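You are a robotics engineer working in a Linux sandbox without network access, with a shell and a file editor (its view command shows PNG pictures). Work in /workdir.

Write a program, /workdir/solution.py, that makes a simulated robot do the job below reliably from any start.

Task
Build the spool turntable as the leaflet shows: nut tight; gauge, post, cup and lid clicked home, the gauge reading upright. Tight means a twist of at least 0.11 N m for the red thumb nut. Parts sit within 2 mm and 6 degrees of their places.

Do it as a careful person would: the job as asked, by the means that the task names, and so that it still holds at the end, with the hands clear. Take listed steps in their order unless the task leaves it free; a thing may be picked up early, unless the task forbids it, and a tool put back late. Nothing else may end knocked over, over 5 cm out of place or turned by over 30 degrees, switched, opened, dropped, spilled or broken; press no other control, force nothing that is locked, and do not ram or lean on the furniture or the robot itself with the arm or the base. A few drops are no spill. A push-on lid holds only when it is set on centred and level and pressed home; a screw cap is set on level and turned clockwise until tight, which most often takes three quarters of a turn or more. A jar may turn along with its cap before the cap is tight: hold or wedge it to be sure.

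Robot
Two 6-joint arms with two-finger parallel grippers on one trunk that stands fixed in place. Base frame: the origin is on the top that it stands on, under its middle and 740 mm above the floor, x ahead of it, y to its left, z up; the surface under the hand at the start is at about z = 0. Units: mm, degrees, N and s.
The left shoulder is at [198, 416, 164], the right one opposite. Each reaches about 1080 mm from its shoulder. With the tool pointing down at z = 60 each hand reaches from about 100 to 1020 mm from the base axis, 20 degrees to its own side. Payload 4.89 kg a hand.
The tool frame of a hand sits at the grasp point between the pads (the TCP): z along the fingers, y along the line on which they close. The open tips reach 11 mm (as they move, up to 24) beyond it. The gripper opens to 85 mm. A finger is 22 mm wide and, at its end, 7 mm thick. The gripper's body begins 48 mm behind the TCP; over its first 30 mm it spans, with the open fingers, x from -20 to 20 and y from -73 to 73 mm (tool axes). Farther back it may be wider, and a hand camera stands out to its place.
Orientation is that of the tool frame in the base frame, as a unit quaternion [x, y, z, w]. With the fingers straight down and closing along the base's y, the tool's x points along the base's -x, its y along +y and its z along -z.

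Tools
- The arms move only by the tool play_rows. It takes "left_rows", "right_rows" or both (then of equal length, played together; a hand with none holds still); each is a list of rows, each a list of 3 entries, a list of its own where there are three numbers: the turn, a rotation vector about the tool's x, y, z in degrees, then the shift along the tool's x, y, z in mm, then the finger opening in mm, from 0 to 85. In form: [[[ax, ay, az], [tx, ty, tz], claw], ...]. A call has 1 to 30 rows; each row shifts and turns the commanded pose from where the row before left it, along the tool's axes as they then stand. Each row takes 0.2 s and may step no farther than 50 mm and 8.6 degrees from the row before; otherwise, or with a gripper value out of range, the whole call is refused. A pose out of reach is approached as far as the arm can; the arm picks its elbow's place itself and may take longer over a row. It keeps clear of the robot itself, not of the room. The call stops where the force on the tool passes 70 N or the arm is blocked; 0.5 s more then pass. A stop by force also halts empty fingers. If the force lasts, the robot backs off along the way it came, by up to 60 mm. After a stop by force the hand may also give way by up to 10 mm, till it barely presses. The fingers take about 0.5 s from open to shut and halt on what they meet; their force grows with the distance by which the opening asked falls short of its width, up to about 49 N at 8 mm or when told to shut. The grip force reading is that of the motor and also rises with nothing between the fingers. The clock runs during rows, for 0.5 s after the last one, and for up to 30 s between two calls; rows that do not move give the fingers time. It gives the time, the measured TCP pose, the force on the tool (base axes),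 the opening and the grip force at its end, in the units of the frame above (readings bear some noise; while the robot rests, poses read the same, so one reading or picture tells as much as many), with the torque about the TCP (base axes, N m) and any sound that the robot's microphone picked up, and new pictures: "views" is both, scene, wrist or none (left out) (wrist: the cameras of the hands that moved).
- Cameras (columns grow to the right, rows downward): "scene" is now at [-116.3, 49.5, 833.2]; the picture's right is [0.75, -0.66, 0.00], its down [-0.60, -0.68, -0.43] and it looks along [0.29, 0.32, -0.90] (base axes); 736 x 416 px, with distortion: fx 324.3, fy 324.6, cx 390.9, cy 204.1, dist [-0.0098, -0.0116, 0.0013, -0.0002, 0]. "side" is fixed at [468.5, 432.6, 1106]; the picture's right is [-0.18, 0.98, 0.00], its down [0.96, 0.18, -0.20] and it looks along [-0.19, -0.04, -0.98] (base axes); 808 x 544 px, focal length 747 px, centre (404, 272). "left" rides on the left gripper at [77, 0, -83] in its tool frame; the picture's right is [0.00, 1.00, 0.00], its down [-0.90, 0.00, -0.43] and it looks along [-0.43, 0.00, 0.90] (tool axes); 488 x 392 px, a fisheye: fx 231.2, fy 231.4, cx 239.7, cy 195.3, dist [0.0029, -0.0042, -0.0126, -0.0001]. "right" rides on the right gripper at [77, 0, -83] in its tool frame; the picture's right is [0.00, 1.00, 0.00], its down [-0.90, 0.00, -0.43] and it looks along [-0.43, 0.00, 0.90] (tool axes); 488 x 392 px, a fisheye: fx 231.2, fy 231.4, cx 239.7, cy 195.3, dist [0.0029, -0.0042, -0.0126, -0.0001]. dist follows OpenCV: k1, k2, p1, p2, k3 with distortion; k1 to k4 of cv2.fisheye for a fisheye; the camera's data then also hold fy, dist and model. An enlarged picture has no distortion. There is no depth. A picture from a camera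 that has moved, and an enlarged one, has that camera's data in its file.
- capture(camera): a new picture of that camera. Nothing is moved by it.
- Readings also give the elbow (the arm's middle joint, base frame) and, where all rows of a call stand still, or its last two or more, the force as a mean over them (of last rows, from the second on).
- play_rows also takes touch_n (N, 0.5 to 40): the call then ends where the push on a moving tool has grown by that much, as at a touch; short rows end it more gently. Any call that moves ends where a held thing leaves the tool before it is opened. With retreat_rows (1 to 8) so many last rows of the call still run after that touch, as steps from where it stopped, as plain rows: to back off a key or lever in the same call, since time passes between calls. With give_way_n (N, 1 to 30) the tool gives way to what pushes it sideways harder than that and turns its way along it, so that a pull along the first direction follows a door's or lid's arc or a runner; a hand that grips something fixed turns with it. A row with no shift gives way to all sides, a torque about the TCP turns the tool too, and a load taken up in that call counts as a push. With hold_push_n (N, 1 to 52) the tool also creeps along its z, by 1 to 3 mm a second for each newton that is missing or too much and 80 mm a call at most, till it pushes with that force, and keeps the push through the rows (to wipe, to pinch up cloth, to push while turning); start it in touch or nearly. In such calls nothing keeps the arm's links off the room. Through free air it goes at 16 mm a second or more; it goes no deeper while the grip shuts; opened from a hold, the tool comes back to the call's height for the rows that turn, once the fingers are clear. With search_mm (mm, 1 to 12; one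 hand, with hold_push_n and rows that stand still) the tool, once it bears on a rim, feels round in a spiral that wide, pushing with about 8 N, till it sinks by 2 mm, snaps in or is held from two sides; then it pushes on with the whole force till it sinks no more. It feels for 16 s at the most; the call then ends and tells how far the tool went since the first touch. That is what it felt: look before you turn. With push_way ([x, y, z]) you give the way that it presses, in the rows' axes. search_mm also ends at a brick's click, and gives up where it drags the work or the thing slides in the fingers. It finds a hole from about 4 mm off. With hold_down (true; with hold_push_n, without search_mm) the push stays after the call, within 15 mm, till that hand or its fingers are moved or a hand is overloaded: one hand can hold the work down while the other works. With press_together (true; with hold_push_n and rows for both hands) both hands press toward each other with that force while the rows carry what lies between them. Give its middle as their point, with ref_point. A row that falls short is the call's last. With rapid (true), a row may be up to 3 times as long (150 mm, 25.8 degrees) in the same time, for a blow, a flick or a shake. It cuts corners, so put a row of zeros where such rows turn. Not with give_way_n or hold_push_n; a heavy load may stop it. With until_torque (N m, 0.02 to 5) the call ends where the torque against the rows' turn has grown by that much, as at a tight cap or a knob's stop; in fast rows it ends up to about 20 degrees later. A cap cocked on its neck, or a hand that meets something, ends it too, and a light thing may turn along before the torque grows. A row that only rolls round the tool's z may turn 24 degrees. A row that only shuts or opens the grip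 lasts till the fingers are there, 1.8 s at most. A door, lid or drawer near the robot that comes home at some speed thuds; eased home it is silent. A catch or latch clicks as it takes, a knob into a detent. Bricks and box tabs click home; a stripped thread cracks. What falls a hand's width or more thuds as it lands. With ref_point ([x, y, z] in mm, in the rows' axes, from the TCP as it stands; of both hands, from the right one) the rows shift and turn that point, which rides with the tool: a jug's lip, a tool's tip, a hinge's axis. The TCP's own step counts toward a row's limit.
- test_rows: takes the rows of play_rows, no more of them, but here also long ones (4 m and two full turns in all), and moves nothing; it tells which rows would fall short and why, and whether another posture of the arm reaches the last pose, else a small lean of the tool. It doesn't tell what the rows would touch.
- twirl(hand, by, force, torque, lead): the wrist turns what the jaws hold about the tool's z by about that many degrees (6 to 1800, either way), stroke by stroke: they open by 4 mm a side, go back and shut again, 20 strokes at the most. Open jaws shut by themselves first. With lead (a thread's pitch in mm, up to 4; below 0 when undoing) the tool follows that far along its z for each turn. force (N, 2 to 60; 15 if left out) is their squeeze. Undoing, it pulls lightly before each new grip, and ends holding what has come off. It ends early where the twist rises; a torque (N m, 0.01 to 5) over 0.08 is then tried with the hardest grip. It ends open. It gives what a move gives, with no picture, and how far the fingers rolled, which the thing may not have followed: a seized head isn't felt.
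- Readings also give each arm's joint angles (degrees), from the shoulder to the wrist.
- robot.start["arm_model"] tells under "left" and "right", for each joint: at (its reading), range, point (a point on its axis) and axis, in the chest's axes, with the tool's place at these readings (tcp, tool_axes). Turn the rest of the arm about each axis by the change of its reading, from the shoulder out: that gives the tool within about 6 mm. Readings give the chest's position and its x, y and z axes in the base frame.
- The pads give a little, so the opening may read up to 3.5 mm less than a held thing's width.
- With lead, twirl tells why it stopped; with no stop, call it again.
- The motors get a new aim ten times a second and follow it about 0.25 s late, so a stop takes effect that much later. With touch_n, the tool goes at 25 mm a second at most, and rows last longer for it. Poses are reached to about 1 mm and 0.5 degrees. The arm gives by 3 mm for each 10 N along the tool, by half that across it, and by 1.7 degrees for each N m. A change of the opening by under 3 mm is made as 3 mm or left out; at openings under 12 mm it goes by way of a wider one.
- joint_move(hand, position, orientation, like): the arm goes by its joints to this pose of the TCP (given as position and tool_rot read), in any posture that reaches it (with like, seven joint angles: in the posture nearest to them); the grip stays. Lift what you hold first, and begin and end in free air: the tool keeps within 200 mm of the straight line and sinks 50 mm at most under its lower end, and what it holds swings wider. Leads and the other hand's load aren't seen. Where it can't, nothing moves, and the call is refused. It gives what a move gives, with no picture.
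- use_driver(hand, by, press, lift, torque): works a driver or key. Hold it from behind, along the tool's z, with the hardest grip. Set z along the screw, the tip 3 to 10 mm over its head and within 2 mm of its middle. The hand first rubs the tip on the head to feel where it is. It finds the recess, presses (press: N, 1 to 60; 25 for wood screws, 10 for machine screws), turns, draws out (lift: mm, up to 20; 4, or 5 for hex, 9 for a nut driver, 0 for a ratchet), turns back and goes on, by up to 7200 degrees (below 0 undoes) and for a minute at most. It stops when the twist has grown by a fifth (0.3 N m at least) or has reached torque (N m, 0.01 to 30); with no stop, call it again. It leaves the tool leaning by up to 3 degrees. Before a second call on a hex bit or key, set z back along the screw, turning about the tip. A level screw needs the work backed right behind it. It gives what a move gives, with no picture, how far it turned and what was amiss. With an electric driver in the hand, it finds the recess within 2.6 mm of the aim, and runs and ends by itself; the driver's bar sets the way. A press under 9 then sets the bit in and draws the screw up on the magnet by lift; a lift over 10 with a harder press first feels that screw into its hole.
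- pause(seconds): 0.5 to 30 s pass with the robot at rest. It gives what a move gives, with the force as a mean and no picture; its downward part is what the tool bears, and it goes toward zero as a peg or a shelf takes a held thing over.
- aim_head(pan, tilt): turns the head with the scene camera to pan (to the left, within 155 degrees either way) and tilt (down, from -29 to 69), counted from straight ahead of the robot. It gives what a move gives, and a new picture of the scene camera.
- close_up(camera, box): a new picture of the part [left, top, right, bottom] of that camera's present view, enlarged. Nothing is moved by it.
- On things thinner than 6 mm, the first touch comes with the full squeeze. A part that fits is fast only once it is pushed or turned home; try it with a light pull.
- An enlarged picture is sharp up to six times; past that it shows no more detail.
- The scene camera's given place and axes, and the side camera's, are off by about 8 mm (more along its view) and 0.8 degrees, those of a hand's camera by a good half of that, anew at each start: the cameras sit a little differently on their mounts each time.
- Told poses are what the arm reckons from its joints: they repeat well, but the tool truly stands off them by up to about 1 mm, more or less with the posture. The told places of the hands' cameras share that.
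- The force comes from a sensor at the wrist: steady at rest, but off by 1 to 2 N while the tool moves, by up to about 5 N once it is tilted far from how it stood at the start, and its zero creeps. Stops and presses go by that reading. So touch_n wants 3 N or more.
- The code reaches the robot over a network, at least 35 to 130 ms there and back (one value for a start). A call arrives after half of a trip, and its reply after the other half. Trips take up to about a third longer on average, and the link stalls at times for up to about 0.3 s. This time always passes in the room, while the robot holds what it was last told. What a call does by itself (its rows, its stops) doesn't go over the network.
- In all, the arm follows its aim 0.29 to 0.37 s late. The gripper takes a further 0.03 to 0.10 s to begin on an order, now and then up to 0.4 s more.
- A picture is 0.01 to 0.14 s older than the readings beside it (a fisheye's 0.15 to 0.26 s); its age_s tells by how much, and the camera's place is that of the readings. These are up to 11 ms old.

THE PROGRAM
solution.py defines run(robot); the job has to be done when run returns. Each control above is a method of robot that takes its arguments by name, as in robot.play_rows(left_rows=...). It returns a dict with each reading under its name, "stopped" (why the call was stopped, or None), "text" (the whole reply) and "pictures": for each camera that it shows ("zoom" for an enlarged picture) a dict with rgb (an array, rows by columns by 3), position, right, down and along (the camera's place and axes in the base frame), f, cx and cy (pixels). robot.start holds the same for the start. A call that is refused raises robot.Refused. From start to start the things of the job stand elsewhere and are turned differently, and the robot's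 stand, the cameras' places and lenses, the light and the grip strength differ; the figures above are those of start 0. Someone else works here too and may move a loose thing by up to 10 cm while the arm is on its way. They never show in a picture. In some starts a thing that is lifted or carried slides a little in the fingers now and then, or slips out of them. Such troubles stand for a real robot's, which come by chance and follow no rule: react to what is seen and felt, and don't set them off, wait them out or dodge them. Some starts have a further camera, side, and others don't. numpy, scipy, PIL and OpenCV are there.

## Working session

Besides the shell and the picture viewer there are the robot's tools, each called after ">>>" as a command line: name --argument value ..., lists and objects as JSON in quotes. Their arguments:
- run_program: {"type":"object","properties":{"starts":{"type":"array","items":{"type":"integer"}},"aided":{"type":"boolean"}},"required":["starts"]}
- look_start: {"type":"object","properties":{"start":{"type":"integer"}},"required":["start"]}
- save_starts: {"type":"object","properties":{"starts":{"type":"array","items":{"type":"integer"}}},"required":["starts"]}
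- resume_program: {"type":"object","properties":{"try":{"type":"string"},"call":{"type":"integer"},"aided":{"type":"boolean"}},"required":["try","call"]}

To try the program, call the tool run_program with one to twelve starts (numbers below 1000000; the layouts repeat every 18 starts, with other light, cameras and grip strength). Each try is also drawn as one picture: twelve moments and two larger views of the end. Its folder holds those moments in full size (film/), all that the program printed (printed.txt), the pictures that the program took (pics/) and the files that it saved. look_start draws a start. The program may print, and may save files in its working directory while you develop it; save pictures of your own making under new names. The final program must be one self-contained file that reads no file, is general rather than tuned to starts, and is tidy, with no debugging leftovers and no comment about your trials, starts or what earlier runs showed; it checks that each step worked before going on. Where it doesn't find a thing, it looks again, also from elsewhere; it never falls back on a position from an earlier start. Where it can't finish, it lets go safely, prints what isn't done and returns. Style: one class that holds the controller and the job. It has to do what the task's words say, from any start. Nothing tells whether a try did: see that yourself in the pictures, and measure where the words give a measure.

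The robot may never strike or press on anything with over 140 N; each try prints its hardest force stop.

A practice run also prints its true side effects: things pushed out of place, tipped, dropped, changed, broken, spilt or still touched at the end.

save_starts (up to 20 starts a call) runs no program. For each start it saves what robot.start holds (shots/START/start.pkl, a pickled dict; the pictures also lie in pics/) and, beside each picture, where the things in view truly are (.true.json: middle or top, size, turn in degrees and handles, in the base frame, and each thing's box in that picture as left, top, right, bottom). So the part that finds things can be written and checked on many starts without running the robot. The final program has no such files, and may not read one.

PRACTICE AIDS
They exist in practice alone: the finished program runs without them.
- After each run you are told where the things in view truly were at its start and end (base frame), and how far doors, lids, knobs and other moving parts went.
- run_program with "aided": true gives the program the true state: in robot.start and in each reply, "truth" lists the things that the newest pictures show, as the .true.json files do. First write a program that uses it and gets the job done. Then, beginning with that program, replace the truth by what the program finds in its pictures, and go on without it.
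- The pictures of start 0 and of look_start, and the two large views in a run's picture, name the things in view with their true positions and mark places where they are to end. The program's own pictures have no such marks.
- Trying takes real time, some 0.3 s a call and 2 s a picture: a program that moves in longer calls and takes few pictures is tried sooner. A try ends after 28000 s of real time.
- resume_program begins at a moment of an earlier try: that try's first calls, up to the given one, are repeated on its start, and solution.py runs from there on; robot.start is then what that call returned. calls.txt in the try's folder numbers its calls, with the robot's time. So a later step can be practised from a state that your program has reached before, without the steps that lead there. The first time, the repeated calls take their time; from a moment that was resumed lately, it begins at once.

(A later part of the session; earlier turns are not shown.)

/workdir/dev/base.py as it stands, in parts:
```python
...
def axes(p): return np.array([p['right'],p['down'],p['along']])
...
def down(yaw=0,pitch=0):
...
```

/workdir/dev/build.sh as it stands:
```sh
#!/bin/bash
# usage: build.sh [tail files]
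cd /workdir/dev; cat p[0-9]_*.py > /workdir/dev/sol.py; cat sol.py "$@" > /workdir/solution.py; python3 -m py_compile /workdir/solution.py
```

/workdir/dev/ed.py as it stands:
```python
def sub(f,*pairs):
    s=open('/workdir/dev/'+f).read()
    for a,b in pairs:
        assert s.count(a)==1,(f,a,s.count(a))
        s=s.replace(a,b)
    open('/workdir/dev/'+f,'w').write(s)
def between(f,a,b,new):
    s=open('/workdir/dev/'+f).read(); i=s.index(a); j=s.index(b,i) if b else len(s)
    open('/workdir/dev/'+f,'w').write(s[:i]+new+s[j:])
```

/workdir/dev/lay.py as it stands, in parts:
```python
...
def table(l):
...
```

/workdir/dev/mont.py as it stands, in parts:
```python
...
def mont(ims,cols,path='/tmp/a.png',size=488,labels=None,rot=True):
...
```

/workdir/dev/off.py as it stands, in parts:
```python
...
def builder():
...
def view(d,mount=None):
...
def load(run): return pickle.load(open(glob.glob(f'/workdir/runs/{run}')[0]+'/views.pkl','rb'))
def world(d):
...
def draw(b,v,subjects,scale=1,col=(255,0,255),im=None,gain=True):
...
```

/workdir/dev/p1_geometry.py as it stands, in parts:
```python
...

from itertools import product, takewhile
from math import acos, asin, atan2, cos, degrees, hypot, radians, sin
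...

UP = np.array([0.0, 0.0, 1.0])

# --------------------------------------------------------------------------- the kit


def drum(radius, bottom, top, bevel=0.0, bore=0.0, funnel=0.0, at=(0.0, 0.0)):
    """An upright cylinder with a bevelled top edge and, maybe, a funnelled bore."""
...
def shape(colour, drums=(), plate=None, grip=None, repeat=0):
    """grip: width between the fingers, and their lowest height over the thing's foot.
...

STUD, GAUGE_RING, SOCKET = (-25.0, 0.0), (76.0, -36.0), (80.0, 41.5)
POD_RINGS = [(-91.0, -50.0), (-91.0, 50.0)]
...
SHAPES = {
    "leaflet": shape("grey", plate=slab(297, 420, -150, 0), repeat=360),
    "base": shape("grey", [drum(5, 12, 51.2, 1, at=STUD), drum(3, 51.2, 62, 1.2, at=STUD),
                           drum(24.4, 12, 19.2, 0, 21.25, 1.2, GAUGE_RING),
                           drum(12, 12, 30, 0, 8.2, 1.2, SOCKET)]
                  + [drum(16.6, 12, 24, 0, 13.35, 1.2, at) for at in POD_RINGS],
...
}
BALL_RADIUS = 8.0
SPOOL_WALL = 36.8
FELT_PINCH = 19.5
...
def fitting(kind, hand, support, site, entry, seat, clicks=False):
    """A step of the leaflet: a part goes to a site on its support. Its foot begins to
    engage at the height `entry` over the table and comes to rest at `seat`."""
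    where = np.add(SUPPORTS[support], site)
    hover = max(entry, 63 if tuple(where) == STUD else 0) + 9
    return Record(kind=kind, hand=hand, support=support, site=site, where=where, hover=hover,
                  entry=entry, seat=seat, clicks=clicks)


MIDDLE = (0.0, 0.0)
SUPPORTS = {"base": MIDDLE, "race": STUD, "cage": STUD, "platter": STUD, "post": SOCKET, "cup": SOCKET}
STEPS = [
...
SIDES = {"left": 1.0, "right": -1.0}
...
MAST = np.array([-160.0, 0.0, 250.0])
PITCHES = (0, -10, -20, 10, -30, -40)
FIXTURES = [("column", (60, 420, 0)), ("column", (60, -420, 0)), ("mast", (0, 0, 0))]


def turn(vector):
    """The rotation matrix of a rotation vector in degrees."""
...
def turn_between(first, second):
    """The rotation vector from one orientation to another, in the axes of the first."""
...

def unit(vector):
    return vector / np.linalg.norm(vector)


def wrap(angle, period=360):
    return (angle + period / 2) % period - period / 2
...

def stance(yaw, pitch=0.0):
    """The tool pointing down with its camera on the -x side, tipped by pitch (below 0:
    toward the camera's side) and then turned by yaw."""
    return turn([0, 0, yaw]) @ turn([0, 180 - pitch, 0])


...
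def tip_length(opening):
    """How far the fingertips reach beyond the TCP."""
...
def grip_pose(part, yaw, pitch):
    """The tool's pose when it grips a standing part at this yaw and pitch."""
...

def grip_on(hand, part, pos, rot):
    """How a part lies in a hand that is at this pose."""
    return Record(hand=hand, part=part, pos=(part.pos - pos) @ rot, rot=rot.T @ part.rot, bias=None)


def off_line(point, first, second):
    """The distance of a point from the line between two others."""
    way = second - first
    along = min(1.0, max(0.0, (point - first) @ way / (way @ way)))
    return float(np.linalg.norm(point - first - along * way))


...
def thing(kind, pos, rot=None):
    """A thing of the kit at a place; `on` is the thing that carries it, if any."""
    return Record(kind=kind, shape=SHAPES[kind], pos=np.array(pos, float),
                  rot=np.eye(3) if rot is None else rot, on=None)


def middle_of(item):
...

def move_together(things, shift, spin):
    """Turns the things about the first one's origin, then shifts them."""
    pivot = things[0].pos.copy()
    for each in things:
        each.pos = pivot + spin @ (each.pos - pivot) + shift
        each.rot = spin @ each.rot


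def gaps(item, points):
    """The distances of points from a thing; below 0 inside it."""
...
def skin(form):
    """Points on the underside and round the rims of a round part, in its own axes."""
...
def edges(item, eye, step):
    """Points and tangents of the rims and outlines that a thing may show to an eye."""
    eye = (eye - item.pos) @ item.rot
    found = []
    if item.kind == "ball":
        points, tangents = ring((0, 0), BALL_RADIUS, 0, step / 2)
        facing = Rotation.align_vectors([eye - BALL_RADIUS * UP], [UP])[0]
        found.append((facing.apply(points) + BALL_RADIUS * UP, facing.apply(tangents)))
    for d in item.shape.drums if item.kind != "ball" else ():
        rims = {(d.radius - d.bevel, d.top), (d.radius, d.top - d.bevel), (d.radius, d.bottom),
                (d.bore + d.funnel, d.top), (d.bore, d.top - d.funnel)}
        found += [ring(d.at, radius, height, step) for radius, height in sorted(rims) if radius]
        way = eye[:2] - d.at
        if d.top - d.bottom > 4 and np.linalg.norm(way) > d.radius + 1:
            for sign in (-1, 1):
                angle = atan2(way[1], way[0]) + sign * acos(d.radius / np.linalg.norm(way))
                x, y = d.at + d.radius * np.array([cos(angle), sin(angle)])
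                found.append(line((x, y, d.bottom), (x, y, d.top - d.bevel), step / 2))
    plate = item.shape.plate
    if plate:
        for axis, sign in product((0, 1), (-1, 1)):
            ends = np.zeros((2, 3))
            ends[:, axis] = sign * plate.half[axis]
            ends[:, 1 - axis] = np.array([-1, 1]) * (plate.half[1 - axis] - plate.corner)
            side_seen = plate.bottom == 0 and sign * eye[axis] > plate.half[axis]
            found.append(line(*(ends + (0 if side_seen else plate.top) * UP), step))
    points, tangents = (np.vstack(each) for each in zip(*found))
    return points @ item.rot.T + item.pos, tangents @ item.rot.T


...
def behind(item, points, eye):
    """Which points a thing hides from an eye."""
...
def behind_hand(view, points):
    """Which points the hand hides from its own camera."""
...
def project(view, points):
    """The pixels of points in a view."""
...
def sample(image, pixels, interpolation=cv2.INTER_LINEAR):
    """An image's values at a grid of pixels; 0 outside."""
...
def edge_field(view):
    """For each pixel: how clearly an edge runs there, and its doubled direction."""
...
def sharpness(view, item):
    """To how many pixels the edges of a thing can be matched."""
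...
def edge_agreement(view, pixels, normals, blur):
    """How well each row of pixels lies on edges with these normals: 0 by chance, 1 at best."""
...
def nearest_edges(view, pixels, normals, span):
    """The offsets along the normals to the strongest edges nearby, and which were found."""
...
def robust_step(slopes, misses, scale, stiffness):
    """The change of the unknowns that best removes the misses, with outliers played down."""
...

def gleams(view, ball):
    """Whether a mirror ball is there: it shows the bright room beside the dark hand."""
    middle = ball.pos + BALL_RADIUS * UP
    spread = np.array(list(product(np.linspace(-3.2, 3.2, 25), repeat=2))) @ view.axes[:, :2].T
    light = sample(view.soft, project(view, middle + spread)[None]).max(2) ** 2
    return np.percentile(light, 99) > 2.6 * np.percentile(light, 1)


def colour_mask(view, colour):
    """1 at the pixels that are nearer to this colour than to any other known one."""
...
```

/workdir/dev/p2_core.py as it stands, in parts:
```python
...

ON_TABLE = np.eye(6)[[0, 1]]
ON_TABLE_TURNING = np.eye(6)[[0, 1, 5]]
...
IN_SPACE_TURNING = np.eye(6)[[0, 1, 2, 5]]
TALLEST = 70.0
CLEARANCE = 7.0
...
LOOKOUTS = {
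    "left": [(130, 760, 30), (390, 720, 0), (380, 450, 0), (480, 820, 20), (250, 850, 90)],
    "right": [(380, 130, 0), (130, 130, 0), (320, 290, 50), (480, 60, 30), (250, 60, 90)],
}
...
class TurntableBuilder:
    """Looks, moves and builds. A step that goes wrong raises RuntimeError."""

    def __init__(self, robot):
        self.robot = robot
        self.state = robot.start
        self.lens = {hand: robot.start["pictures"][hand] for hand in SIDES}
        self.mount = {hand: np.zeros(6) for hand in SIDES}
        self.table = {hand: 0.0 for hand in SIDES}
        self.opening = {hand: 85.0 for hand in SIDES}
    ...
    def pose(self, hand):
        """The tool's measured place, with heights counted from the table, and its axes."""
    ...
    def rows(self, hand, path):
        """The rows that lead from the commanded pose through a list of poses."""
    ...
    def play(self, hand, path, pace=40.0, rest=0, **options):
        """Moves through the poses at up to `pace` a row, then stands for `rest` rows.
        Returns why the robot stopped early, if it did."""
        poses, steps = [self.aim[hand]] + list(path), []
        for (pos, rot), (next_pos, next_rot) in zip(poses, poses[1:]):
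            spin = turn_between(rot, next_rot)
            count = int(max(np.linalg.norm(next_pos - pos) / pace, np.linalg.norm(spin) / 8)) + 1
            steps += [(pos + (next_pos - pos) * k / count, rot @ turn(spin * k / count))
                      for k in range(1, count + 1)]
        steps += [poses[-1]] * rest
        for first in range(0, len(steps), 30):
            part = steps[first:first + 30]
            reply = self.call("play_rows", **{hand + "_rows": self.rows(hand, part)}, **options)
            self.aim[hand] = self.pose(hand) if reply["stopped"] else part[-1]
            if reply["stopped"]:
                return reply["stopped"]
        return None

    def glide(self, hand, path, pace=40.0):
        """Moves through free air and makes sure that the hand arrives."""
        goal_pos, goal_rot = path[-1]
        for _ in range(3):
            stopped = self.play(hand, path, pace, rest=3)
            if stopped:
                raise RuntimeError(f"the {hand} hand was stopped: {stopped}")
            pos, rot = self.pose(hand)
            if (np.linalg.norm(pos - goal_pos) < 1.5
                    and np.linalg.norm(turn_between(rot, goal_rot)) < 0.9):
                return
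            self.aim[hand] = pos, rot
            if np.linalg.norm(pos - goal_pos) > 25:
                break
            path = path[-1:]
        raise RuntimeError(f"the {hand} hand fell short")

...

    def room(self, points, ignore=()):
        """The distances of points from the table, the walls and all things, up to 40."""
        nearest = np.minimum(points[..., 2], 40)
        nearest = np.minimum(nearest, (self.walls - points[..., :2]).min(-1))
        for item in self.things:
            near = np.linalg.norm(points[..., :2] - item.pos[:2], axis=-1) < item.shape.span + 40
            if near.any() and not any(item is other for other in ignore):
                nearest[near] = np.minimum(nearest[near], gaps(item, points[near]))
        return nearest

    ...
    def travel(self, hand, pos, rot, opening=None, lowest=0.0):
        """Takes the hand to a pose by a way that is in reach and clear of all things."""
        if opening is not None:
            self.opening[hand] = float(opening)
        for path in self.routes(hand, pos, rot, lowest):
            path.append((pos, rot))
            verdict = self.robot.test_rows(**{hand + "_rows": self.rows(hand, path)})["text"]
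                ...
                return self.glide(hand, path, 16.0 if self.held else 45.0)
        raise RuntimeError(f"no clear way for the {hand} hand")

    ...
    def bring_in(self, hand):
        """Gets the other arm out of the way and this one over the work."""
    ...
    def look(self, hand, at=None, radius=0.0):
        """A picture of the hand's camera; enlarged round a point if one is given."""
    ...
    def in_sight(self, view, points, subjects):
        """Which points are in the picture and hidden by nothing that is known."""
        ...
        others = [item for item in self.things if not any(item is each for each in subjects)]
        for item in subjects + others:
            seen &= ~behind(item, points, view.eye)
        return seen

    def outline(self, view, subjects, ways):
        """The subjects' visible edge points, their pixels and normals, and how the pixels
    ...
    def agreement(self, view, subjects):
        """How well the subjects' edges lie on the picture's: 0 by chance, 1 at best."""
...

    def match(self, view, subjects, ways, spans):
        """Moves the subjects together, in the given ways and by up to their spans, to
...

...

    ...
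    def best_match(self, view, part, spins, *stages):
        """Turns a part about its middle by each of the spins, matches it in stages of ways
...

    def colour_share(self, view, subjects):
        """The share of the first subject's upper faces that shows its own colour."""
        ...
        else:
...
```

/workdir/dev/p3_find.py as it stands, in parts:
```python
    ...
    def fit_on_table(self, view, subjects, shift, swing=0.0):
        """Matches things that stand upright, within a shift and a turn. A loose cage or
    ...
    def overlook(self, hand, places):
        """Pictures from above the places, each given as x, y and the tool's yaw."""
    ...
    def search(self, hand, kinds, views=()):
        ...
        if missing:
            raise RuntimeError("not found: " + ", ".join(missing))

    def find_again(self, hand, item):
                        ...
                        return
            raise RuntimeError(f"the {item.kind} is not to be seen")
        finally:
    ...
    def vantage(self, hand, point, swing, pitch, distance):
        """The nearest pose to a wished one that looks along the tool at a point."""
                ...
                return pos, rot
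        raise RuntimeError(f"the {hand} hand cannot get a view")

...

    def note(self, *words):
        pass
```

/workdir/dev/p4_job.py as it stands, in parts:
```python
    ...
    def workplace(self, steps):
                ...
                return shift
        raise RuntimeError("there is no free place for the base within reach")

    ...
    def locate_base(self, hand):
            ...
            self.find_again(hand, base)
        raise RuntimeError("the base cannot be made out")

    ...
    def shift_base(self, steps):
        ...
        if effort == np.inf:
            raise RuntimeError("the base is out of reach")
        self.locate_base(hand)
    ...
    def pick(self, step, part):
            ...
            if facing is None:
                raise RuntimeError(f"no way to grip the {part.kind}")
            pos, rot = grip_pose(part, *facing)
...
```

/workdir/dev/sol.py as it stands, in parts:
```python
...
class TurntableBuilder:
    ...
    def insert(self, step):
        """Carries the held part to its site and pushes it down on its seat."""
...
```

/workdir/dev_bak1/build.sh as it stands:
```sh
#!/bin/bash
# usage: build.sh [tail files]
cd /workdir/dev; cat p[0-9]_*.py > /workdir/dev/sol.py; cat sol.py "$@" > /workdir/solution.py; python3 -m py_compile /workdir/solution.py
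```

```bash
cd /workdir/dev; cat > /tmp/e.py <<'E'
import sys; sys.path.insert(0,'/workdir/dev')
from ed import *
sub('p1_geometry.py',
('''rot=np.eye(3) if rot is None else rot, on=None)''','''rot=np.eye(3) if rot is None else rot, on=None, marks=None)'''),
('''    eye = (eye - item.pos) @ item.rot
    found = []
''','''    if item.marks is not None:
        return item.marks[0] @ item.rot.T + item.pos, item.marks[1] @ item.rot.T
    eye = (eye - item.pos) @ item.rot
    found = []
'''),
('''def gleams(''','''def marks_on(view, part):
    """Points and tangents, in a part's axes, of the sharp edges that an enlarged picture
    shows on it. They tell a slide in the fingers better than the model's edges do."""
    field = edge_field(view)
    dx, dy = (np.int16(cv2.Sobel(view.soft, -1, *order) * 8 / view.noise) for order in ((1, 0), (0, 1)))
    pixels = np.argwhere(cv2.Canny(dx, dy, 500, 900, L2gradient=True))[:, ::-1]
    pixels = pixels[::len(pixels) // 2500 + 1]
    rays = np.c_[(pixels - view.centre) / view.focal, np.ones(len(pixels))] @ view.axes.T
    depths = (middle_of(part) - view.eye) @ view.axes[:, 2] + np.linspace(-1, 1, 160) * part.shape.span
    spots = view.eye + rays[:, None] * depths[:, None]
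    if part.kind == "ball":
        hits = np.linalg.norm(spots - part.pos - BALL_RADIUS * part.rot[:, 2], axis=2) < BALL_RADIUS + 0.3
    else:
        hits = gaps(part, spots) < 0.5
    points = spots[np.arange(len(spots)), hits.argmax(1)]
    doubled = field[pixels[:, 1], pixels[:, 0]]
    angles = np.arctan2(doubled[:, 1], doubled[:, 0]) / 2
    tangents = np.c_[-np.sin(angles), np.cos(angles)] @ view.axes[:, :2].T
    kept = hits.any(1) & ~behind_hand(view, points)
    return (points[kept] - part.pos) @ part.rot, tangents[kept] @ part.rot


def gleams('''))
sub('p2_core.py',
('''        for item in subjects + others:
            seen &= ~behind(item, points, view.eye)''','''        for item in subjects + others:
            if item.marks is None:
                seen &= ~behind(item, points, view.eye)'''))
E
python3 /tmp/e.py; ./build.sh; cat > /tmp/inh.py <<'E'
import sys,os; sys.path.insert(0,'/workdir/dev')
from off import *
b=builder(); rows=[]; ims=[]; lab=[]
for run in sorted(os.listdir('/workdir/runs')):
  if not os.path.exists(f'/workdir/runs/{run}/views.pkl') or run<sys.argv[1]: continue
  ref=None; last=None
  for i,d in enumerate(load(run)):
    T=world(d); H=[t for t in T if t.isheld]
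    if not H: ref=None; continue
    p=H[0]
    if d['dist'] is not None or np.linalg.norm(d['at']-middle_of(p))>2: continue
    v=view(d); b.things=[p]
    ways=np.zeros((4,6)); ways[:3,:3],ways[3,3:]=v.rot.T,v.rot[:,1]
    if ref is None:
        ref=grip_on('',p,v.pos,v.rot); ref.marks=p.marks=marks_on(v,p); ref.s=b.agreement(v,[p]); ref.im=draw(b,v,[p],1); continue
    p.pos,p.rot=v.pos+v.rot@ref.pos,v.rot@ref.rot; m0=middle_of(p); p.marks=ref.marks
    s0=b.agreement(v,[p]); t=time.time(); sl=b.match(v,[p],ways[:2],(.5,.5)); dl=(middle_of(p)-m0)@v.rot
    if p.kind=='ball': s1=b.match(v,[p],ways[:3],(5,.5,5))
    else: s1=b.best_match(v,p,[a*v.rot[:,1] for a in (0,-8,8,-16,16,-24,24)],(ways[:3],(11,.7,11)),(ways,(1.5,.5,1.5,5)))
    g=grip_on('',p,v.pos,v.rot); dm=(middle_of(p)-m0)@v.rot; da=turn_between(ref.rot.T,g.rot.T)[1]
    rows.append((run,i,p.kind,len(ref.marks[0]),ref.s,s0,sl,s1,np.linalg.norm(dm),abs(da)))
    if s1-sl>0.04 or np.linalg.norm(dm)>1.2 or abs(da)>2 or sl<.3:
        print(run,i,p.kind,'n %d ref %.2f s0 %.2f sl %.2f s1 %.2f'%rows[-1][3:8],dm,da.round(1),'%.1fs'%(time.time()-t))
        ims+=[ref.im,draw(b,v,[p],1)]; lab+=['ref',f'{run} {i}']
for k in SHAPES:
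    a=[r[3:] for r in rows if r[2]==k]
    if a: a=np.array(a); print(k,len(a),'n',a[:,0].min(),'ref',a[:,1].min().round(2),'sl',np.percentile(a[:,3],[0,10,50]),'s1-sl',np.percentile(a[:,4]-a[:,3],[50,90]),'d',np.percentile(a[:,5],[50,90]),'a',np.percentile(a[:,6],[50,90]))
mont(ims[-16:],4,size=360,labels=lab[-16:],rot=False)
E
python3 /tmp/inh.py 021
```

```text
021_start11 66 ball n 377 ref 0.70 s0 0.51 sl 0.52 s1 0.51 [-0.95 -0.06  1.14] -0.0 0.0s
021_start11 74 ball n 361 ref 0.70 s0 0.49 sl 0.49 s1 0.50 [-0.77 -0.05  0.96] -0.0 0.0s
021_start11 98 ball n 434 ref 0.69 s0 0.46 sl 0.49 s1 0.50 [-1.24 -0.08  1.39] -0.0 0.0s
021_start11 118 platter n 358 ref 0.92 s0 0.65 sl 0.66 s1 0.77 [ 0.29 -0.02 -0.11] -4.2 0.3s
026_start112 25 pod n 422 ref 0.87 s0 0.11 sl 0.19 s1 0.48 [-6.55  0.07 -1.86] 2.8 0.5s
026_start115 69 ball n 348 ref 0.72 s0 0.47 sl 0.49 s1 0.52 [-1.21 -0.02  1.43] 0.0 0.0s
026_start115 105 ball n 423 ref 0.66 s0 0.45 sl 0.47 s1 0.47 [-1.05 -0.05  1.13] 0.0 0.0s
026_start115 108 ball n 423 ref 0.66 s0 0.44 sl 0.46 s1 0.47 [-1.32 -0.04  1.58] 0.0 0.0s
026_start115 114 ball n 438 ref 0.71 s0 0.47 sl 0.48 s1 0.51 [-1.65 -0.05  1.92] 0.0 0.0s
026_start115 117 ball n 438 ref 0.71 s0 0.50 sl 0.51 s1 0.53 [-0.94  0.01  1.11] -0.0 0.0s
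026_start117 74 ball n 329 ref 0.63 s0 0.40 sl 0.41 s1 0.41 [-1.35  0.19  1.75] 0.0 0.0s
026_start117 83 ball n 521 ref 0.67 s0 0.41 sl 0.41 s1 0.42 [-1.79  0.15  2.31] -0.0 0.0s
spool 2 n 316.0 ref 0.9 sl [0.75 0.76 0.77] s1-sl [0.01 0.01] d [0.44 0.49] a [0.32 0.39]
platter 3 n 358.0 ref 0.86 sl [0.66 0.69 0.82] s1-sl [-0.    0.09] d [0.28 0.31] a [0.1  3.35]
race 7 n 258.0 ref 0.9 sl [0.73 0.77 0.8 ] s1-sl [0. 0.] d [0.1  0.28] a [0.08 0.46]
cage 7 n 640.0 ref 0.89 sl [0.77 0.77 0.78] s1-sl [-0.  0.] d [0.05 0.1 ] a [0.18 0.43]
gauge 19 n 932.0 ref 0.76 sl [0.74 0.75 0.77] s1-sl [-0.  0.] d [0.07 0.16] a [0.1  0.27]
pod 47 n 422.0 ref 0.74 sl [0.19 0.65 0.73] s1-sl [-0.  0.] d [0.07 0.16] a [0.02 0.07]
cup 7 n 951.0 ref 0.69 sl [0.67 0.67 0.74] s1-sl [-0.  0.] d [0.05 0.09] a [0.05 0.13]
lid 2 n 765.0 ref 0.71 sl [0.52 0.52 0.53] s1-sl [0. 0.] d [0.13 0.16] a [0.24 0.28]
felt 3 n 501.0 ref 0.76 sl [0.65 0.65 0.66] s1-sl [0. 0.] d [0.09 0.1 ] a [0.1  0.15]
nut 15 n 540.0 ref 0.71 sl [0.62 0.64 0.67] s1-sl [0.   0.01] d [0.33 0.72] a [0.28 0.77]
post 7 n 316.0 ref 0.78 sl [0.66 0.68 0.78] s1-sl [-0. -0.] d [0.06 0.29] a [0.08 0.12]
ball 21 n 329.0 ref 0.63 sl [0.41 0.46 0.49] s1-sl [0.01 0.02] d [0.87 2.22] a [0. 0.]
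```

```bash
cd /workdir/dev; cat > /tmp/c.py <<'E'
import sys,os; sys.path.insert(0,'/workdir/dev')
from off import *
b=builder(); D=load('026_start112'); v=view(D[21]); p=[t for t in world(D[21]) if t.isheld][0]; b.things=[p]
ref=grip_on('',p,v.pos,v.rot); p.marks=marks=marks_on(v,p); ims=[draw(b,v,[p],1)]
v=view(D[25]); ways=np.zeros((4,6)); ways[:3,:3],ways[3,3:]=v.rot.T,v.rot[:,1]
R=[]
for a in range(-24,25,4):
    p.pos,p.rot=v.pos+v.rot@ref.pos,v.rot@ref.rot; m0=middle_of(p)
    s=b.best_match(v,p,[a*v.rot[:,1]],(ways[:3],(12,.7,12)),(ways,(1.5,.5,1.5,3)))
    g=grip_on('',p,v.pos,v.rot); print(a,round(s,2),(middle_of(p)-m0)@v.rot,turn_between(ref.rot.T,g.rot.T)[1].round(1)); R.append((s,p.pos,p.rot))
_,p.pos,p.rot=max(R,key=lambda r:r[0]); ims.append(draw(b,v,[p],1)); p.marks=None; ims.append(draw(b,v,[p],1)); print(middle_of(p)@np.eye(3), ref.pos)
mont(ims,3,size=488,rot=False)
E
python3 /tmp/c.py
```

```text
-24 0.33 [-13.32   0.46  13.81] 22.2
-20 0.37 [-8.2   0.63 -5.99] 16.4
-16 0.4 [-7.49  0.54 -4.57] 11.8
-12 0.41 [-6.61  0.56 -4.08] 8.7
-8 0.49 [-13.15   0.12   8.2 ] 5.4
-4 0.48 [-6.36  0.12 -2.05] 2.9
0 0.48 [-9.05  0.58  0.8 ] 1.4
4 0.37 [-4.13 -0.01 13.64] -4.3
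8 0.38 [-7.15  0.42  1.35] -5.2
12 0.32 [-3.27  0.37 -0.5 ] -10.4
16 0.3 [ 0.56  0.04 -2.8 ] -14.3
20 0.3 [-1.58  0.06 -0.13] -18.4
24 0.26 [-2.49  0.05 12.04] -25.9
[171.74 512.07  39.73] [-17.75  -0.03  42.99]
```

View /tmp/a.png

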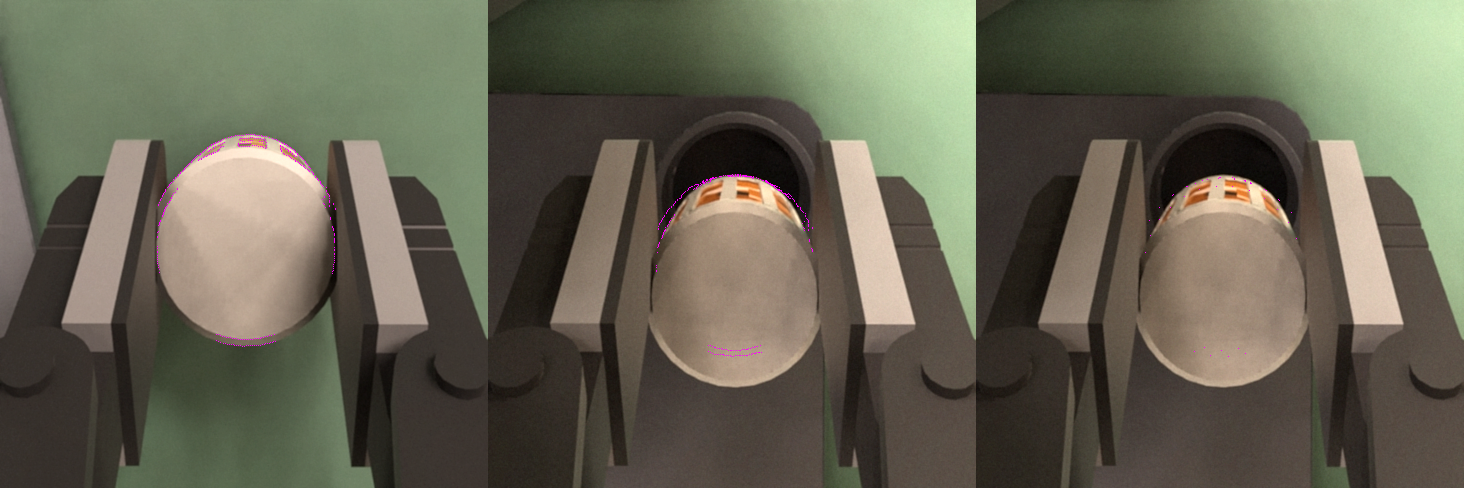

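```bash
cd /workdir/dev; cat > /tmp/e.py <<'E'
import sys; sys.path.insert(0,'/workdir/dev')
from ed import *
# ---------------- geometry
sub('p1_geometry.py',
('''BALL_RADIUS = 8.0
''','''DISCS = ("race", "cage", "platter", "spool")
REVERSIBLE = ("pod", "felt", "spool")
BALL_RADIUS = 8.0
'''),
('''PITCHES = (0, -10, -20, 10, -30, -40)
''','''PITCHES = (0, -10, -20, 10, -30, -40)
STEEP_PITCHES = range(-60, 31, 5)
'''),
('''def unit(vector):
    return vector / np.linalg.norm(vector)


''',''),
('''def stance(yaw''','''def tilt_of(rot):
    """How far a thing is from upright."""
    return degrees(acos(np.clip(rot[2, 2], -1, 1)))


def stance(yaw'''),
('''def move_together(''','''def tipping(item):
    """The ways in which a round thing can move: three shifts, and two tips about its middle."""
    tips = [np.r_[np.cross(np.radians(axis), item.pos - middle_of(item)), axis] for axis in item.rot.T[:2]]
    return np.vstack([IN_SPACE, tips])


def ways_to_fall(kind):
    """The turns from upright, as rotation vectors, from which a dropped part is matched."""
    tilts = [15, 30] if kind in DISCS else [25, 60, 90] if kind in REVERSIBLE else [25, 60, 90, 120, 155]
    spins = [tilt * np.array([cos(radians(a)), sin(radians(a)), 0])
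             for tilt in tilts for a in range(0, 360, 30 if tilt == 90 else 60)]
    return [(0, 0, 0)] + spins + [(180, 0, 0)] * (kind not in REVERSIBLE)


def unsteadiness(part, rot):
    """How poorly a part ends up if let go in this orientation: under 1 if it is sure to
    stand, 1.5 if it lies on its side, more if it may end upside down."""
    tilt = tilt_of(rot)
    tilt = min(tilt, 180 - tilt) if part.kind in REVERSIBLE else tilt
    steady = degrees(atan2(part.shape.reach, part.shape.top / 2))
    return min(tilt / (0.75 * steady), 1.5 + abs(tilt - 90) / (90 - steady))


def move_together('''),
('''MIDDLE = (0.0, 0.0)
SUPPORTS''','''SUPPORTS'''),
('''STUD, GAUGE_RING, SOCKET = (-25.0''','''MIDDLE, STUD, GAUGE_RING, SOCKET = (0.0, 0.0), (-25.0'''),
)
sub('p1_geometry.py',
('''ON_TABLE''' if 0 else '''UP = np.array([0.0, 0.0, 1.0])
''','''UP = np.array([0.0, 0.0, 1.0])
ON_TABLE = np.eye(6)[[0, 1]]
ON_TABLE_TURNING = np.eye(6)[[0, 1, 5]]
IN_SPACE = np.eye(6)[[0, 1, 2]]
IN_SPACE_TURNING = np.eye(6)[[0, 1, 2, 5]]
'''))
between('p2_core.py','ON_TABLE = np.eye','TALLEST =','')
between('p1_geometry.py','def grip_on(','def off_line','''def rescue_grips(part):
    """The tool poses that grip a part however it lies, with the fingers closing level."""
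    axis, tilt = part.rot[:, 2], tilt_of(part.rot)
    toward = degrees(atan2(axis[1], axis[0]))
    yaws = (toward, toward + 180) if 6 < tilt < 170 else range(0, 360, 30)
    if tilt < 40:
        lean = Rotation.align_vectors([axis], [UP])[0].as_matrix()
        for yaw, pitch, higher in product(yaws, (20, *PITCHES), (0, 2)):
            pos, rot = grip_pose(thing(part.kind, higher * UP), yaw, pitch)
            yield part.pos + lean @ pos, lean @ rot
    elif part.kind not in DISCS:
        for yaw, pitch, depth in product(yaws, STEEP_PITCHES, (10, 7, 5.5, 4.5)):
            inside = depth / (cos(radians(pitch)) + abs(sin(radians(pitch))))
            rot = stance(yaw, pitch)
            point = np.sign(pitch) * (11 - inside), 0, tip_length(part.shape.grip[0]) - inside
            yield middle_of(part) - rot @ point, rot


def grip_on(hand, part, pos, rot):
    """How a part lies in a hand that is at this pose."""
    return Record(hand=hand, part=part, pos=(part.pos - pos) @ rot, rot=rot.T @ part.rot, score=None)


''')
# ---------------- core
sub('p2_core.py',
('''A step that goes wrong raises RuntimeError."""''','''A move that goes wrong raises RuntimeError; a thing, a view
    or a way that can't be found raises LookupError."""'''),
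('''            if reply["stopped"]:
                return reply["stopped"]
''','''            if self.held and "left the tool" in (reply["stopped"] or ""):
                raise RuntimeError(f"the {self.let_go().kind} slipped out of the fingers")
            if reply["stopped"]:
                return reply["stopped"]
'''),
('''            if stopped:
                raise RuntimeError(f"the {hand} hand was stopped: {stopped}")''','''            if stopped and "left the tool" not in stopped:
                raise RuntimeError(f"the {hand} hand was stopped: {stopped}")'''),
('''            if np.linalg.norm(pos - goal_pos) > 25:''','''            if len(path) > 1 and np.linalg.norm(pos - goal_pos) > 25:'''),
('''    def room(self''','''    def follow_hand(self):
        """Puts the held part where the hand has it now, and returns it."""
        pos, rot = self.pose(self.held.hand)
        part = self.held.part
        part.pos, part.rot = pos + rot @ self.held.pos, rot @ self.held.rot
        return part

    def let_go(self):
        """Counts the part as no longer held, and returns it."""
        part = self.follow_hand()
        part.marks = self.held = None
        return part

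    def room(self'''),
('''raise RuntimeError(f"no clear way''','''raise LookupError(f"no clear way'''),
)
between('p2_core.py','    def match(self','    def colour_share','''    def match(self, views, subjects, ways, spans):
        """Moves the subjects together, in the given ways and by up to their spans, to
        where their edges lie on the pictures'. Returns how well they then agree."""
        spans = np.array(spans, float)

        def outlines():
            found = [(view, *self.outline(view, subjects, ways)) for view in views]
            return [each for each in found if len(each[1]) >= 12]

        def apply(amounts):
            change = amounts @ ways
            move_together(subjects, change[:3], turn(change[3:]))

        fine, blur = max(sharpness(view, subjects[0]) for view in views), np.inf
        while blur > fine and (shown := outlines()):
            rates = np.sqrt((np.vstack([each[4] for each in shown]) ** 2).sum(1).mean(0))
            blur = max(fine, min(0.6 * blur, (np.prod(2 * spans * rates) / 6000) ** (1 / len(ways))))
            counts = np.minimum(np.ceil(spans * rates / blur), 60).astype(int)
            grid = np.stack(np.meshgrid(*(np.arange(-n, n + 1) * span / n for n, span
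                                          in zip(counts, spans))), -1).reshape(-1, len(ways))
            scores = 0
            for view, points, pixels, normals, slopes in shown:
                few = slice(None, None, len(points) * len(shown) // 160 + 1)
                shifted = pixels[few] + (slopes[few] @ grid.T.astype(np.float32)).transpose(2, 0, 1)
                scores = scores + edge_agreement(view, shifted, normals[few], blur)
            apply(grid[scores.argmax()])
            spans = np.minimum(spans, 2.5 * blur / rates)
        for span in (2.5 * fine, 2 * fine, 1.6 * fine):
            equations = []
            for view, points, pixels, normals, slopes in outlines():
                misses, found = nearest_edges(view, pixels, normals, span)
                equations.append(np.c_[np.einsum("ni,nik->nk", normals, slopes), misses][found])
                view.seen = (points[found], (pixels + normals * misses[:, None])[found], normals[found])
            if equations:
                equations = np.vstack(equations)
                apply(robust_step(equations[:, :-1], equations[:, -1], 0.6 * fine, 0.2 * rates ** 2))
        return float(np.mean([self.agreement(view, subjects) for view in views]))

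''')
import re
for f in ('p3_find.py','p4_job.py'):
    s=open('/workdir/dev/'+f).read()
    s=re.sub(r'self\.match\((\s*)view,',r'self.match(\1[view],',s)
    for m in ('"not found','f"the {item.kind} is not to be seen','f"the {hand} hand cannot get a view','"there is no free place','"the base is out of reach','"the base cannot be made out','f"no way to'):
        s=s.replace('raise RuntimeError('+m,'raise LookupError('+m)
    open('/workdir/dev/'+f,'w').write(s)
sub('p3_find.py',('''    def note(self''','''    # ----------------------------------------------------------------------- finding a lost part

    def surface(self, points):
        """For each point: the height of the flat top under it, and the number of the thing
        that this belongs to (-1 for the table)."""
        heights, owners = np.zeros(points.shape[:-1]), np.full(points.shape[:-1], -1)
        for number, item in enumerate(self.things):
            if item.kind in ("base", "tray", *DISCS):
                local, form = ((points - item.pos) @ item.rot)[..., :2], item.shape
                if form.plate:
                    tops = [((np.abs(local) < form.plate.half).all(-1), form.plate.top)]
                else:
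                    solid = np.all([np.linalg.norm(local - d.at, axis=-1) >= d.bore for d in form.drums], 0)
                    tops = [(solid & (np.linalg.norm(local, axis=-1) < d.radius), d.top) for d in form.drums]
                for inside, top in tops:
                    higher = inside & (heights < item.pos[2] + top)
                    heights[higher], owners[higher] = item.pos[2] + top, number
        return heights, owners

    def strangers(self, view, form, around, reach, cell=2.0):
        """The middles of the patches round a point that no known thing explains and that
        might be a part of this shape, the likeliest first."""
        steps = np.arange(-reach, reach, cell)
        ground = np.dstack([*np.meshgrid(around[0] + steps, around[1] + steps), np.zeros((len(steps),) * 2)])
        heights, owners = self.surface(ground)
        ground[..., 2] = heights + 0.2
        pixels = project(view, ground)
        seen = self.in_sight(view, ground.reshape(-1, 3), []).reshape(heights.shape)
        suits = sample(colour_mask(view, form.colour), pixels) * seen
        light = sample(view.soft.max(2) ** 2, pixels)
        for number in np.unique(owners[seen & (owners >= 0)]):
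            cells = seen & (owners == number)
            if suits[cells].mean() > 0.6:
                suits[cells] = light[cells] > 1.5 * np.median(light[cells])
        if form.colour == "grey":
            cells = seen & (owners < 0)
            suits[cells] = 1 - sample(colour_mask(view, "mat"), pixels)[cells]
        outer = hypot(form.reach, form.top / 2) + 5
        offsets = np.arange(-(outer + 10) // cell, (outer + 10) // cell + 1) * cell
        radii = np.hypot(*np.meshgrid(offsets, offsets))
        inside, rim = (cv2.filter2D(suits, -1, mask / mask.sum(), borderType=cv2.BORDER_CONSTANT)
                       for mask in (radii < 0.85 * form.reach, (radii > outer) & (radii < outer + 10)))
        scores, found = inside * (1 - 1.5 * rim), []
        while len(found) < 12 and scores.max() > 0.2:
            row, column = np.unravel_index(scores.argmax(), scores.shape)
            toward_eye = view.eye - ground[row, column]
            found.append(ground[row, column] + toward_eye / toward_eye[2] * min(form.reach, form.top / 2))
            cv2.circle(scores, (int(column), int(row)), int(outer / cell), 0, -1)
        return found

    def likeness(self, views, part, score):
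        """An edge score, marked down if the part lacks its colour or cuts into its floor."""
        points = skin(part.shape) @ part.rot.T + part.pos
        sunk = (self.surface(points)[0] - points[:, 2]).clip(0).mean()
        points += 0.3 * (middle_of(part) - points)
        shares = [sample(colour_mask(view, part.shape.colour), project(view, points)[None]).mean()
                  for view in views]
        return score * min(1, 2.5 * np.mean(shares)) - 0.05 * sunk

    def make_out(self, hand, part, guess):
        """Looks at a place from two sides. If the part is there, finds how it lies."""
        views, size = [], hypot(part.shape.reach, part.shape.top / 2)
        for swing in (-45, 45):
            self.travel(hand, *self.vantage(hand, guess, swing, 0, 75), 85, TALLEST + 45)
            views.append(self.look(hand, guess, size + 18))
        if part.kind == "ball":
            for middle in self.strangers(views[-1], part.shape, guess, 30, 0.5)[:1] or [guess]:
                part.pos, part.rot = middle * [1, 1, 0] + self.surface(middle[None])[0] * UP, np.eye(3)
            score = self.match(views, [part], IN_SPACE, (4, 4, 4))
            self.note('made out', part.kind, score, part.pos, [gleams(view, part) for view in views])
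            return score > 0.2 and any(gleams(view, part) for view in views)
        results = []
        for spin in ways_to_fall(part.kind):
            part.rot = turn(spin)
            part.pos = guess - part.shape.top / 2 * part.rot[:, 2]
            self.match(views, [part], IN_SPACE, (14, 14, 14))
            score = self.match(views, [part], tipping(part), (3, 3, 3, 18, 18))
            results.append((self.likeness(views, part, score), part.pos, part.rot))
        score, part.pos, part.rot = max(results, key=lambda each: each[0] + 0.04 * (tilt_of(each[2]) < 6))
        if part.kind in REVERSIBLE and part.rot[2, 2] < 0:
            part.pos, part.rot = part.pos + part.shape.top * part.rot[:, 2], part.rot @ turn([180, 0, 0])
        self.note('made out', part.kind, score, part.pos, part.rot[:, 2], [(round(r[0], 2), round(tilt_of(r[2]))) for r in sorted(results, key=lambda r: -r[0])[:6]])
        if tilt_of(part.rot) < 6:
            part.rot = np.eye(3)
            self.fit_on_table(views[-1], [part], 2)
        return score > 0.33

    def hunt(self, hand, part, guesses=()):
        """Finds a part wherever and however it lies: at the guessed middles, round its last
        known place, or else anywhere on the table."""
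        last, tried = (part.pos, part.rot), []
        around = part.pos * [1, 1, 0] + 20 * UP
        outlooks = [(each, place) for each in sorted(SIDES, key=lambda name: name != hand) for place
                    in [-40, 50] + sorted(LOOKOUTS[each], key=lambda at: hypot(*(around[:2] - at[:2])))]
        self.things = [item for item in self.things if item is not part]
        try:
            for hand, place in outlooks:
                with suppress(LookupError):
                    if place in LOOKOUTS[hand]:
                        view, reach = self.overlook(hand, [place])[0], 280
                        around = np.array([*place[:2], 20.0])
                    else:
                        self.bring_in(hand)
                        self.travel(hand, *self.vantage(hand, last[0] * [1, 1, 0], place, -10, 150), 85, TALLEST + 45)
                        view, reach, around = self.look(hand), 190, last[0]
                    found = self.strangers(view, part.shape, around, reach)
                    self.note('strangers', hand, place, np.array(found))
                    for guess in [*guesses, *found]:
                        if (guess[1] > -120 and guess[0] < self.walls[0] and self.room(guess[None])[0] > -4
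                                and all(np.linalg.norm(guess - other) > 10 for other in tried)):
                            with suppress(LookupError):
                                if self.make_out(hand, part, guess):
                                    floor = self.surface(skin(part.shape) + part.pos)[0].max()
                                    if not tilt_of(part.rot) and abs(part.pos[2] - floor) < 4:
                                        part.pos[2] = floor
                                    return
                                tried.append(guess)
            part.pos, part.rot = last
            raise LookupError(f"the {part.kind} is not to be seen")
        finally:
            self.things.append(part)

    def note(self'''))
sub('p1_geometry.py',('from itertools','from contextlib import suppress\nfrom itertools'))
E
python3 /tmp/e.py; grep -n "self.match(" p3_find.py p4_job.py | head -20
```

```text
p3_find.py:10:            self.match([view], subjects, ON_TABLE, (shift, shift))
p3_find.py:13:            first.rot = max(trials, key=lambda each: self.match(
p3_find.py:19:            return self.match([view], subjects, ON_TABLE_TURNING, (shift, shift, swing))
p3_find.py:20:        return self.match([view], subjects, ON_TABLE, (shift, shift))
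p3_find.py:157:            self.match([view], [mark], IN_SPACE, (10, 10, 14))
p3_find.py:158:            score = self.match([view], [mark], IN_SPACE_TURNING, (1.5, 1.5, 4, 3))
p3_find.py:249:            score = self.match(views, [part], IN_SPACE, (4, 4, 4))
p3_find.py:256:            self.match(views, [part], IN_SPACE, (14, 14, 14))
p3_find.py:257:            score = self.match(views, [part], tipping(part), (3, 3, 3, 18, 18))
p4_job.py:138:        score = self.match([view], [part], ways[:3] if part.kind == "ball" else ways,
p4_job.py:349:        score = self.match([view], [part], IN_SPACE, (3, 3, 6))
```

```bash
cd /workdir/dev; grep -n "    def " p3_find.py p4_job.py | cut -c1-110; grep -c "def rescue_grips\|def marks_on\|def gleams" p1_geometry.py
```

```text
p3_find.py:2:    def known(self, kind):
p3_find.py:5:    def fit_on_table(self, view, subjects, shift, swing=0.0):
p3_find.py:22:    def has_room(self, item):
p3_find.py:28:    def spot(self, subjects, views, around, reach):
p3_find.py:50:    def overlook(self, hand, places):
p3_find.py:59:    def take_stock(self, views, kinds):
p3_find.py:73:    def search(self, hand, kinds, views=()):
p3_find.py:83:    def find_again(self, hand, item):
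p3_find.py:96:    def survey(self):
p3_find.py:122:    def vantage(self, hand, point, swing, pitch, distance):
p3_find.py:137:    def calibrate(self, hand, mark):
p3_find.py:143:        def misses(view, guess):
p3_find.py:183:    def surface(self, points):
p3_find.py:200:    def strangers(self, view, form, around, reach, cell=2.0):
p3_find.py:231:    def likeness(self, views, part, score):
p3_find.py:240:    def make_out(self, hand, part, guess):
p3_find.py:268:    def hunt(self, hand, part, guesses=()):
p3_find.py:303:    def note(self, *words):
p4_job.py:4:    def effort(self, hand, pos, rot, opening, rise, ignore=()):
p4_job.py:17:    def mounted(self, kind):
p4_job.py:20:    def loose(self, kind):
p4_job.py:26:    def goal(self, step):
p4_job.py:31:    def seat_pose(self, step, grip, yaw, pitch):
p4_job.py:42:    def seating(self, step, grip):
p4_job.py:53:    def plan(self, step, part):
p4_job.py:70:    def workplace(self, steps):
p4_job.py:79:        def gap(shift):
p4_job.py:93:    def close_look(self, hand, item, margin):
p4_job.py:97:    def sight(self, hand, part, shift):
p4_job.py:106:    def sight_base(self, view, shift=4, swing=2, support="base"):
p4_job.py:117:    def locate_base(self, hand):
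p4_job.py:128:    def check_grip(self):
p4_job.py:153:    def come_down(self, hand, pos, rot, height, point):
p4_job.py:167:    def press(self, hand, force, **options):
p4_job.py:177:    def rise(self, hand, height):
p4_job.py:181:    def grasp(self, hand, part, pos, rot):
p4_job.py:193:    def shift_base(self, steps):
p4_job.py:197:        def handle():
p4_job.py:223:    def pick(self, step, part):
p4_job.py:245:    def take_aim(self, step):
p4_job.py:270:    def insert(self, step):
p4_job.py:276:        def to_go():
p4_job.py:294:    def screw_down(self, hand):
p4_job.py:317:    def push_home(self, step, part):
p4_job.py:332:    def place(self, step):
p4_job.py:353:    def build(self, first=0):
3
```

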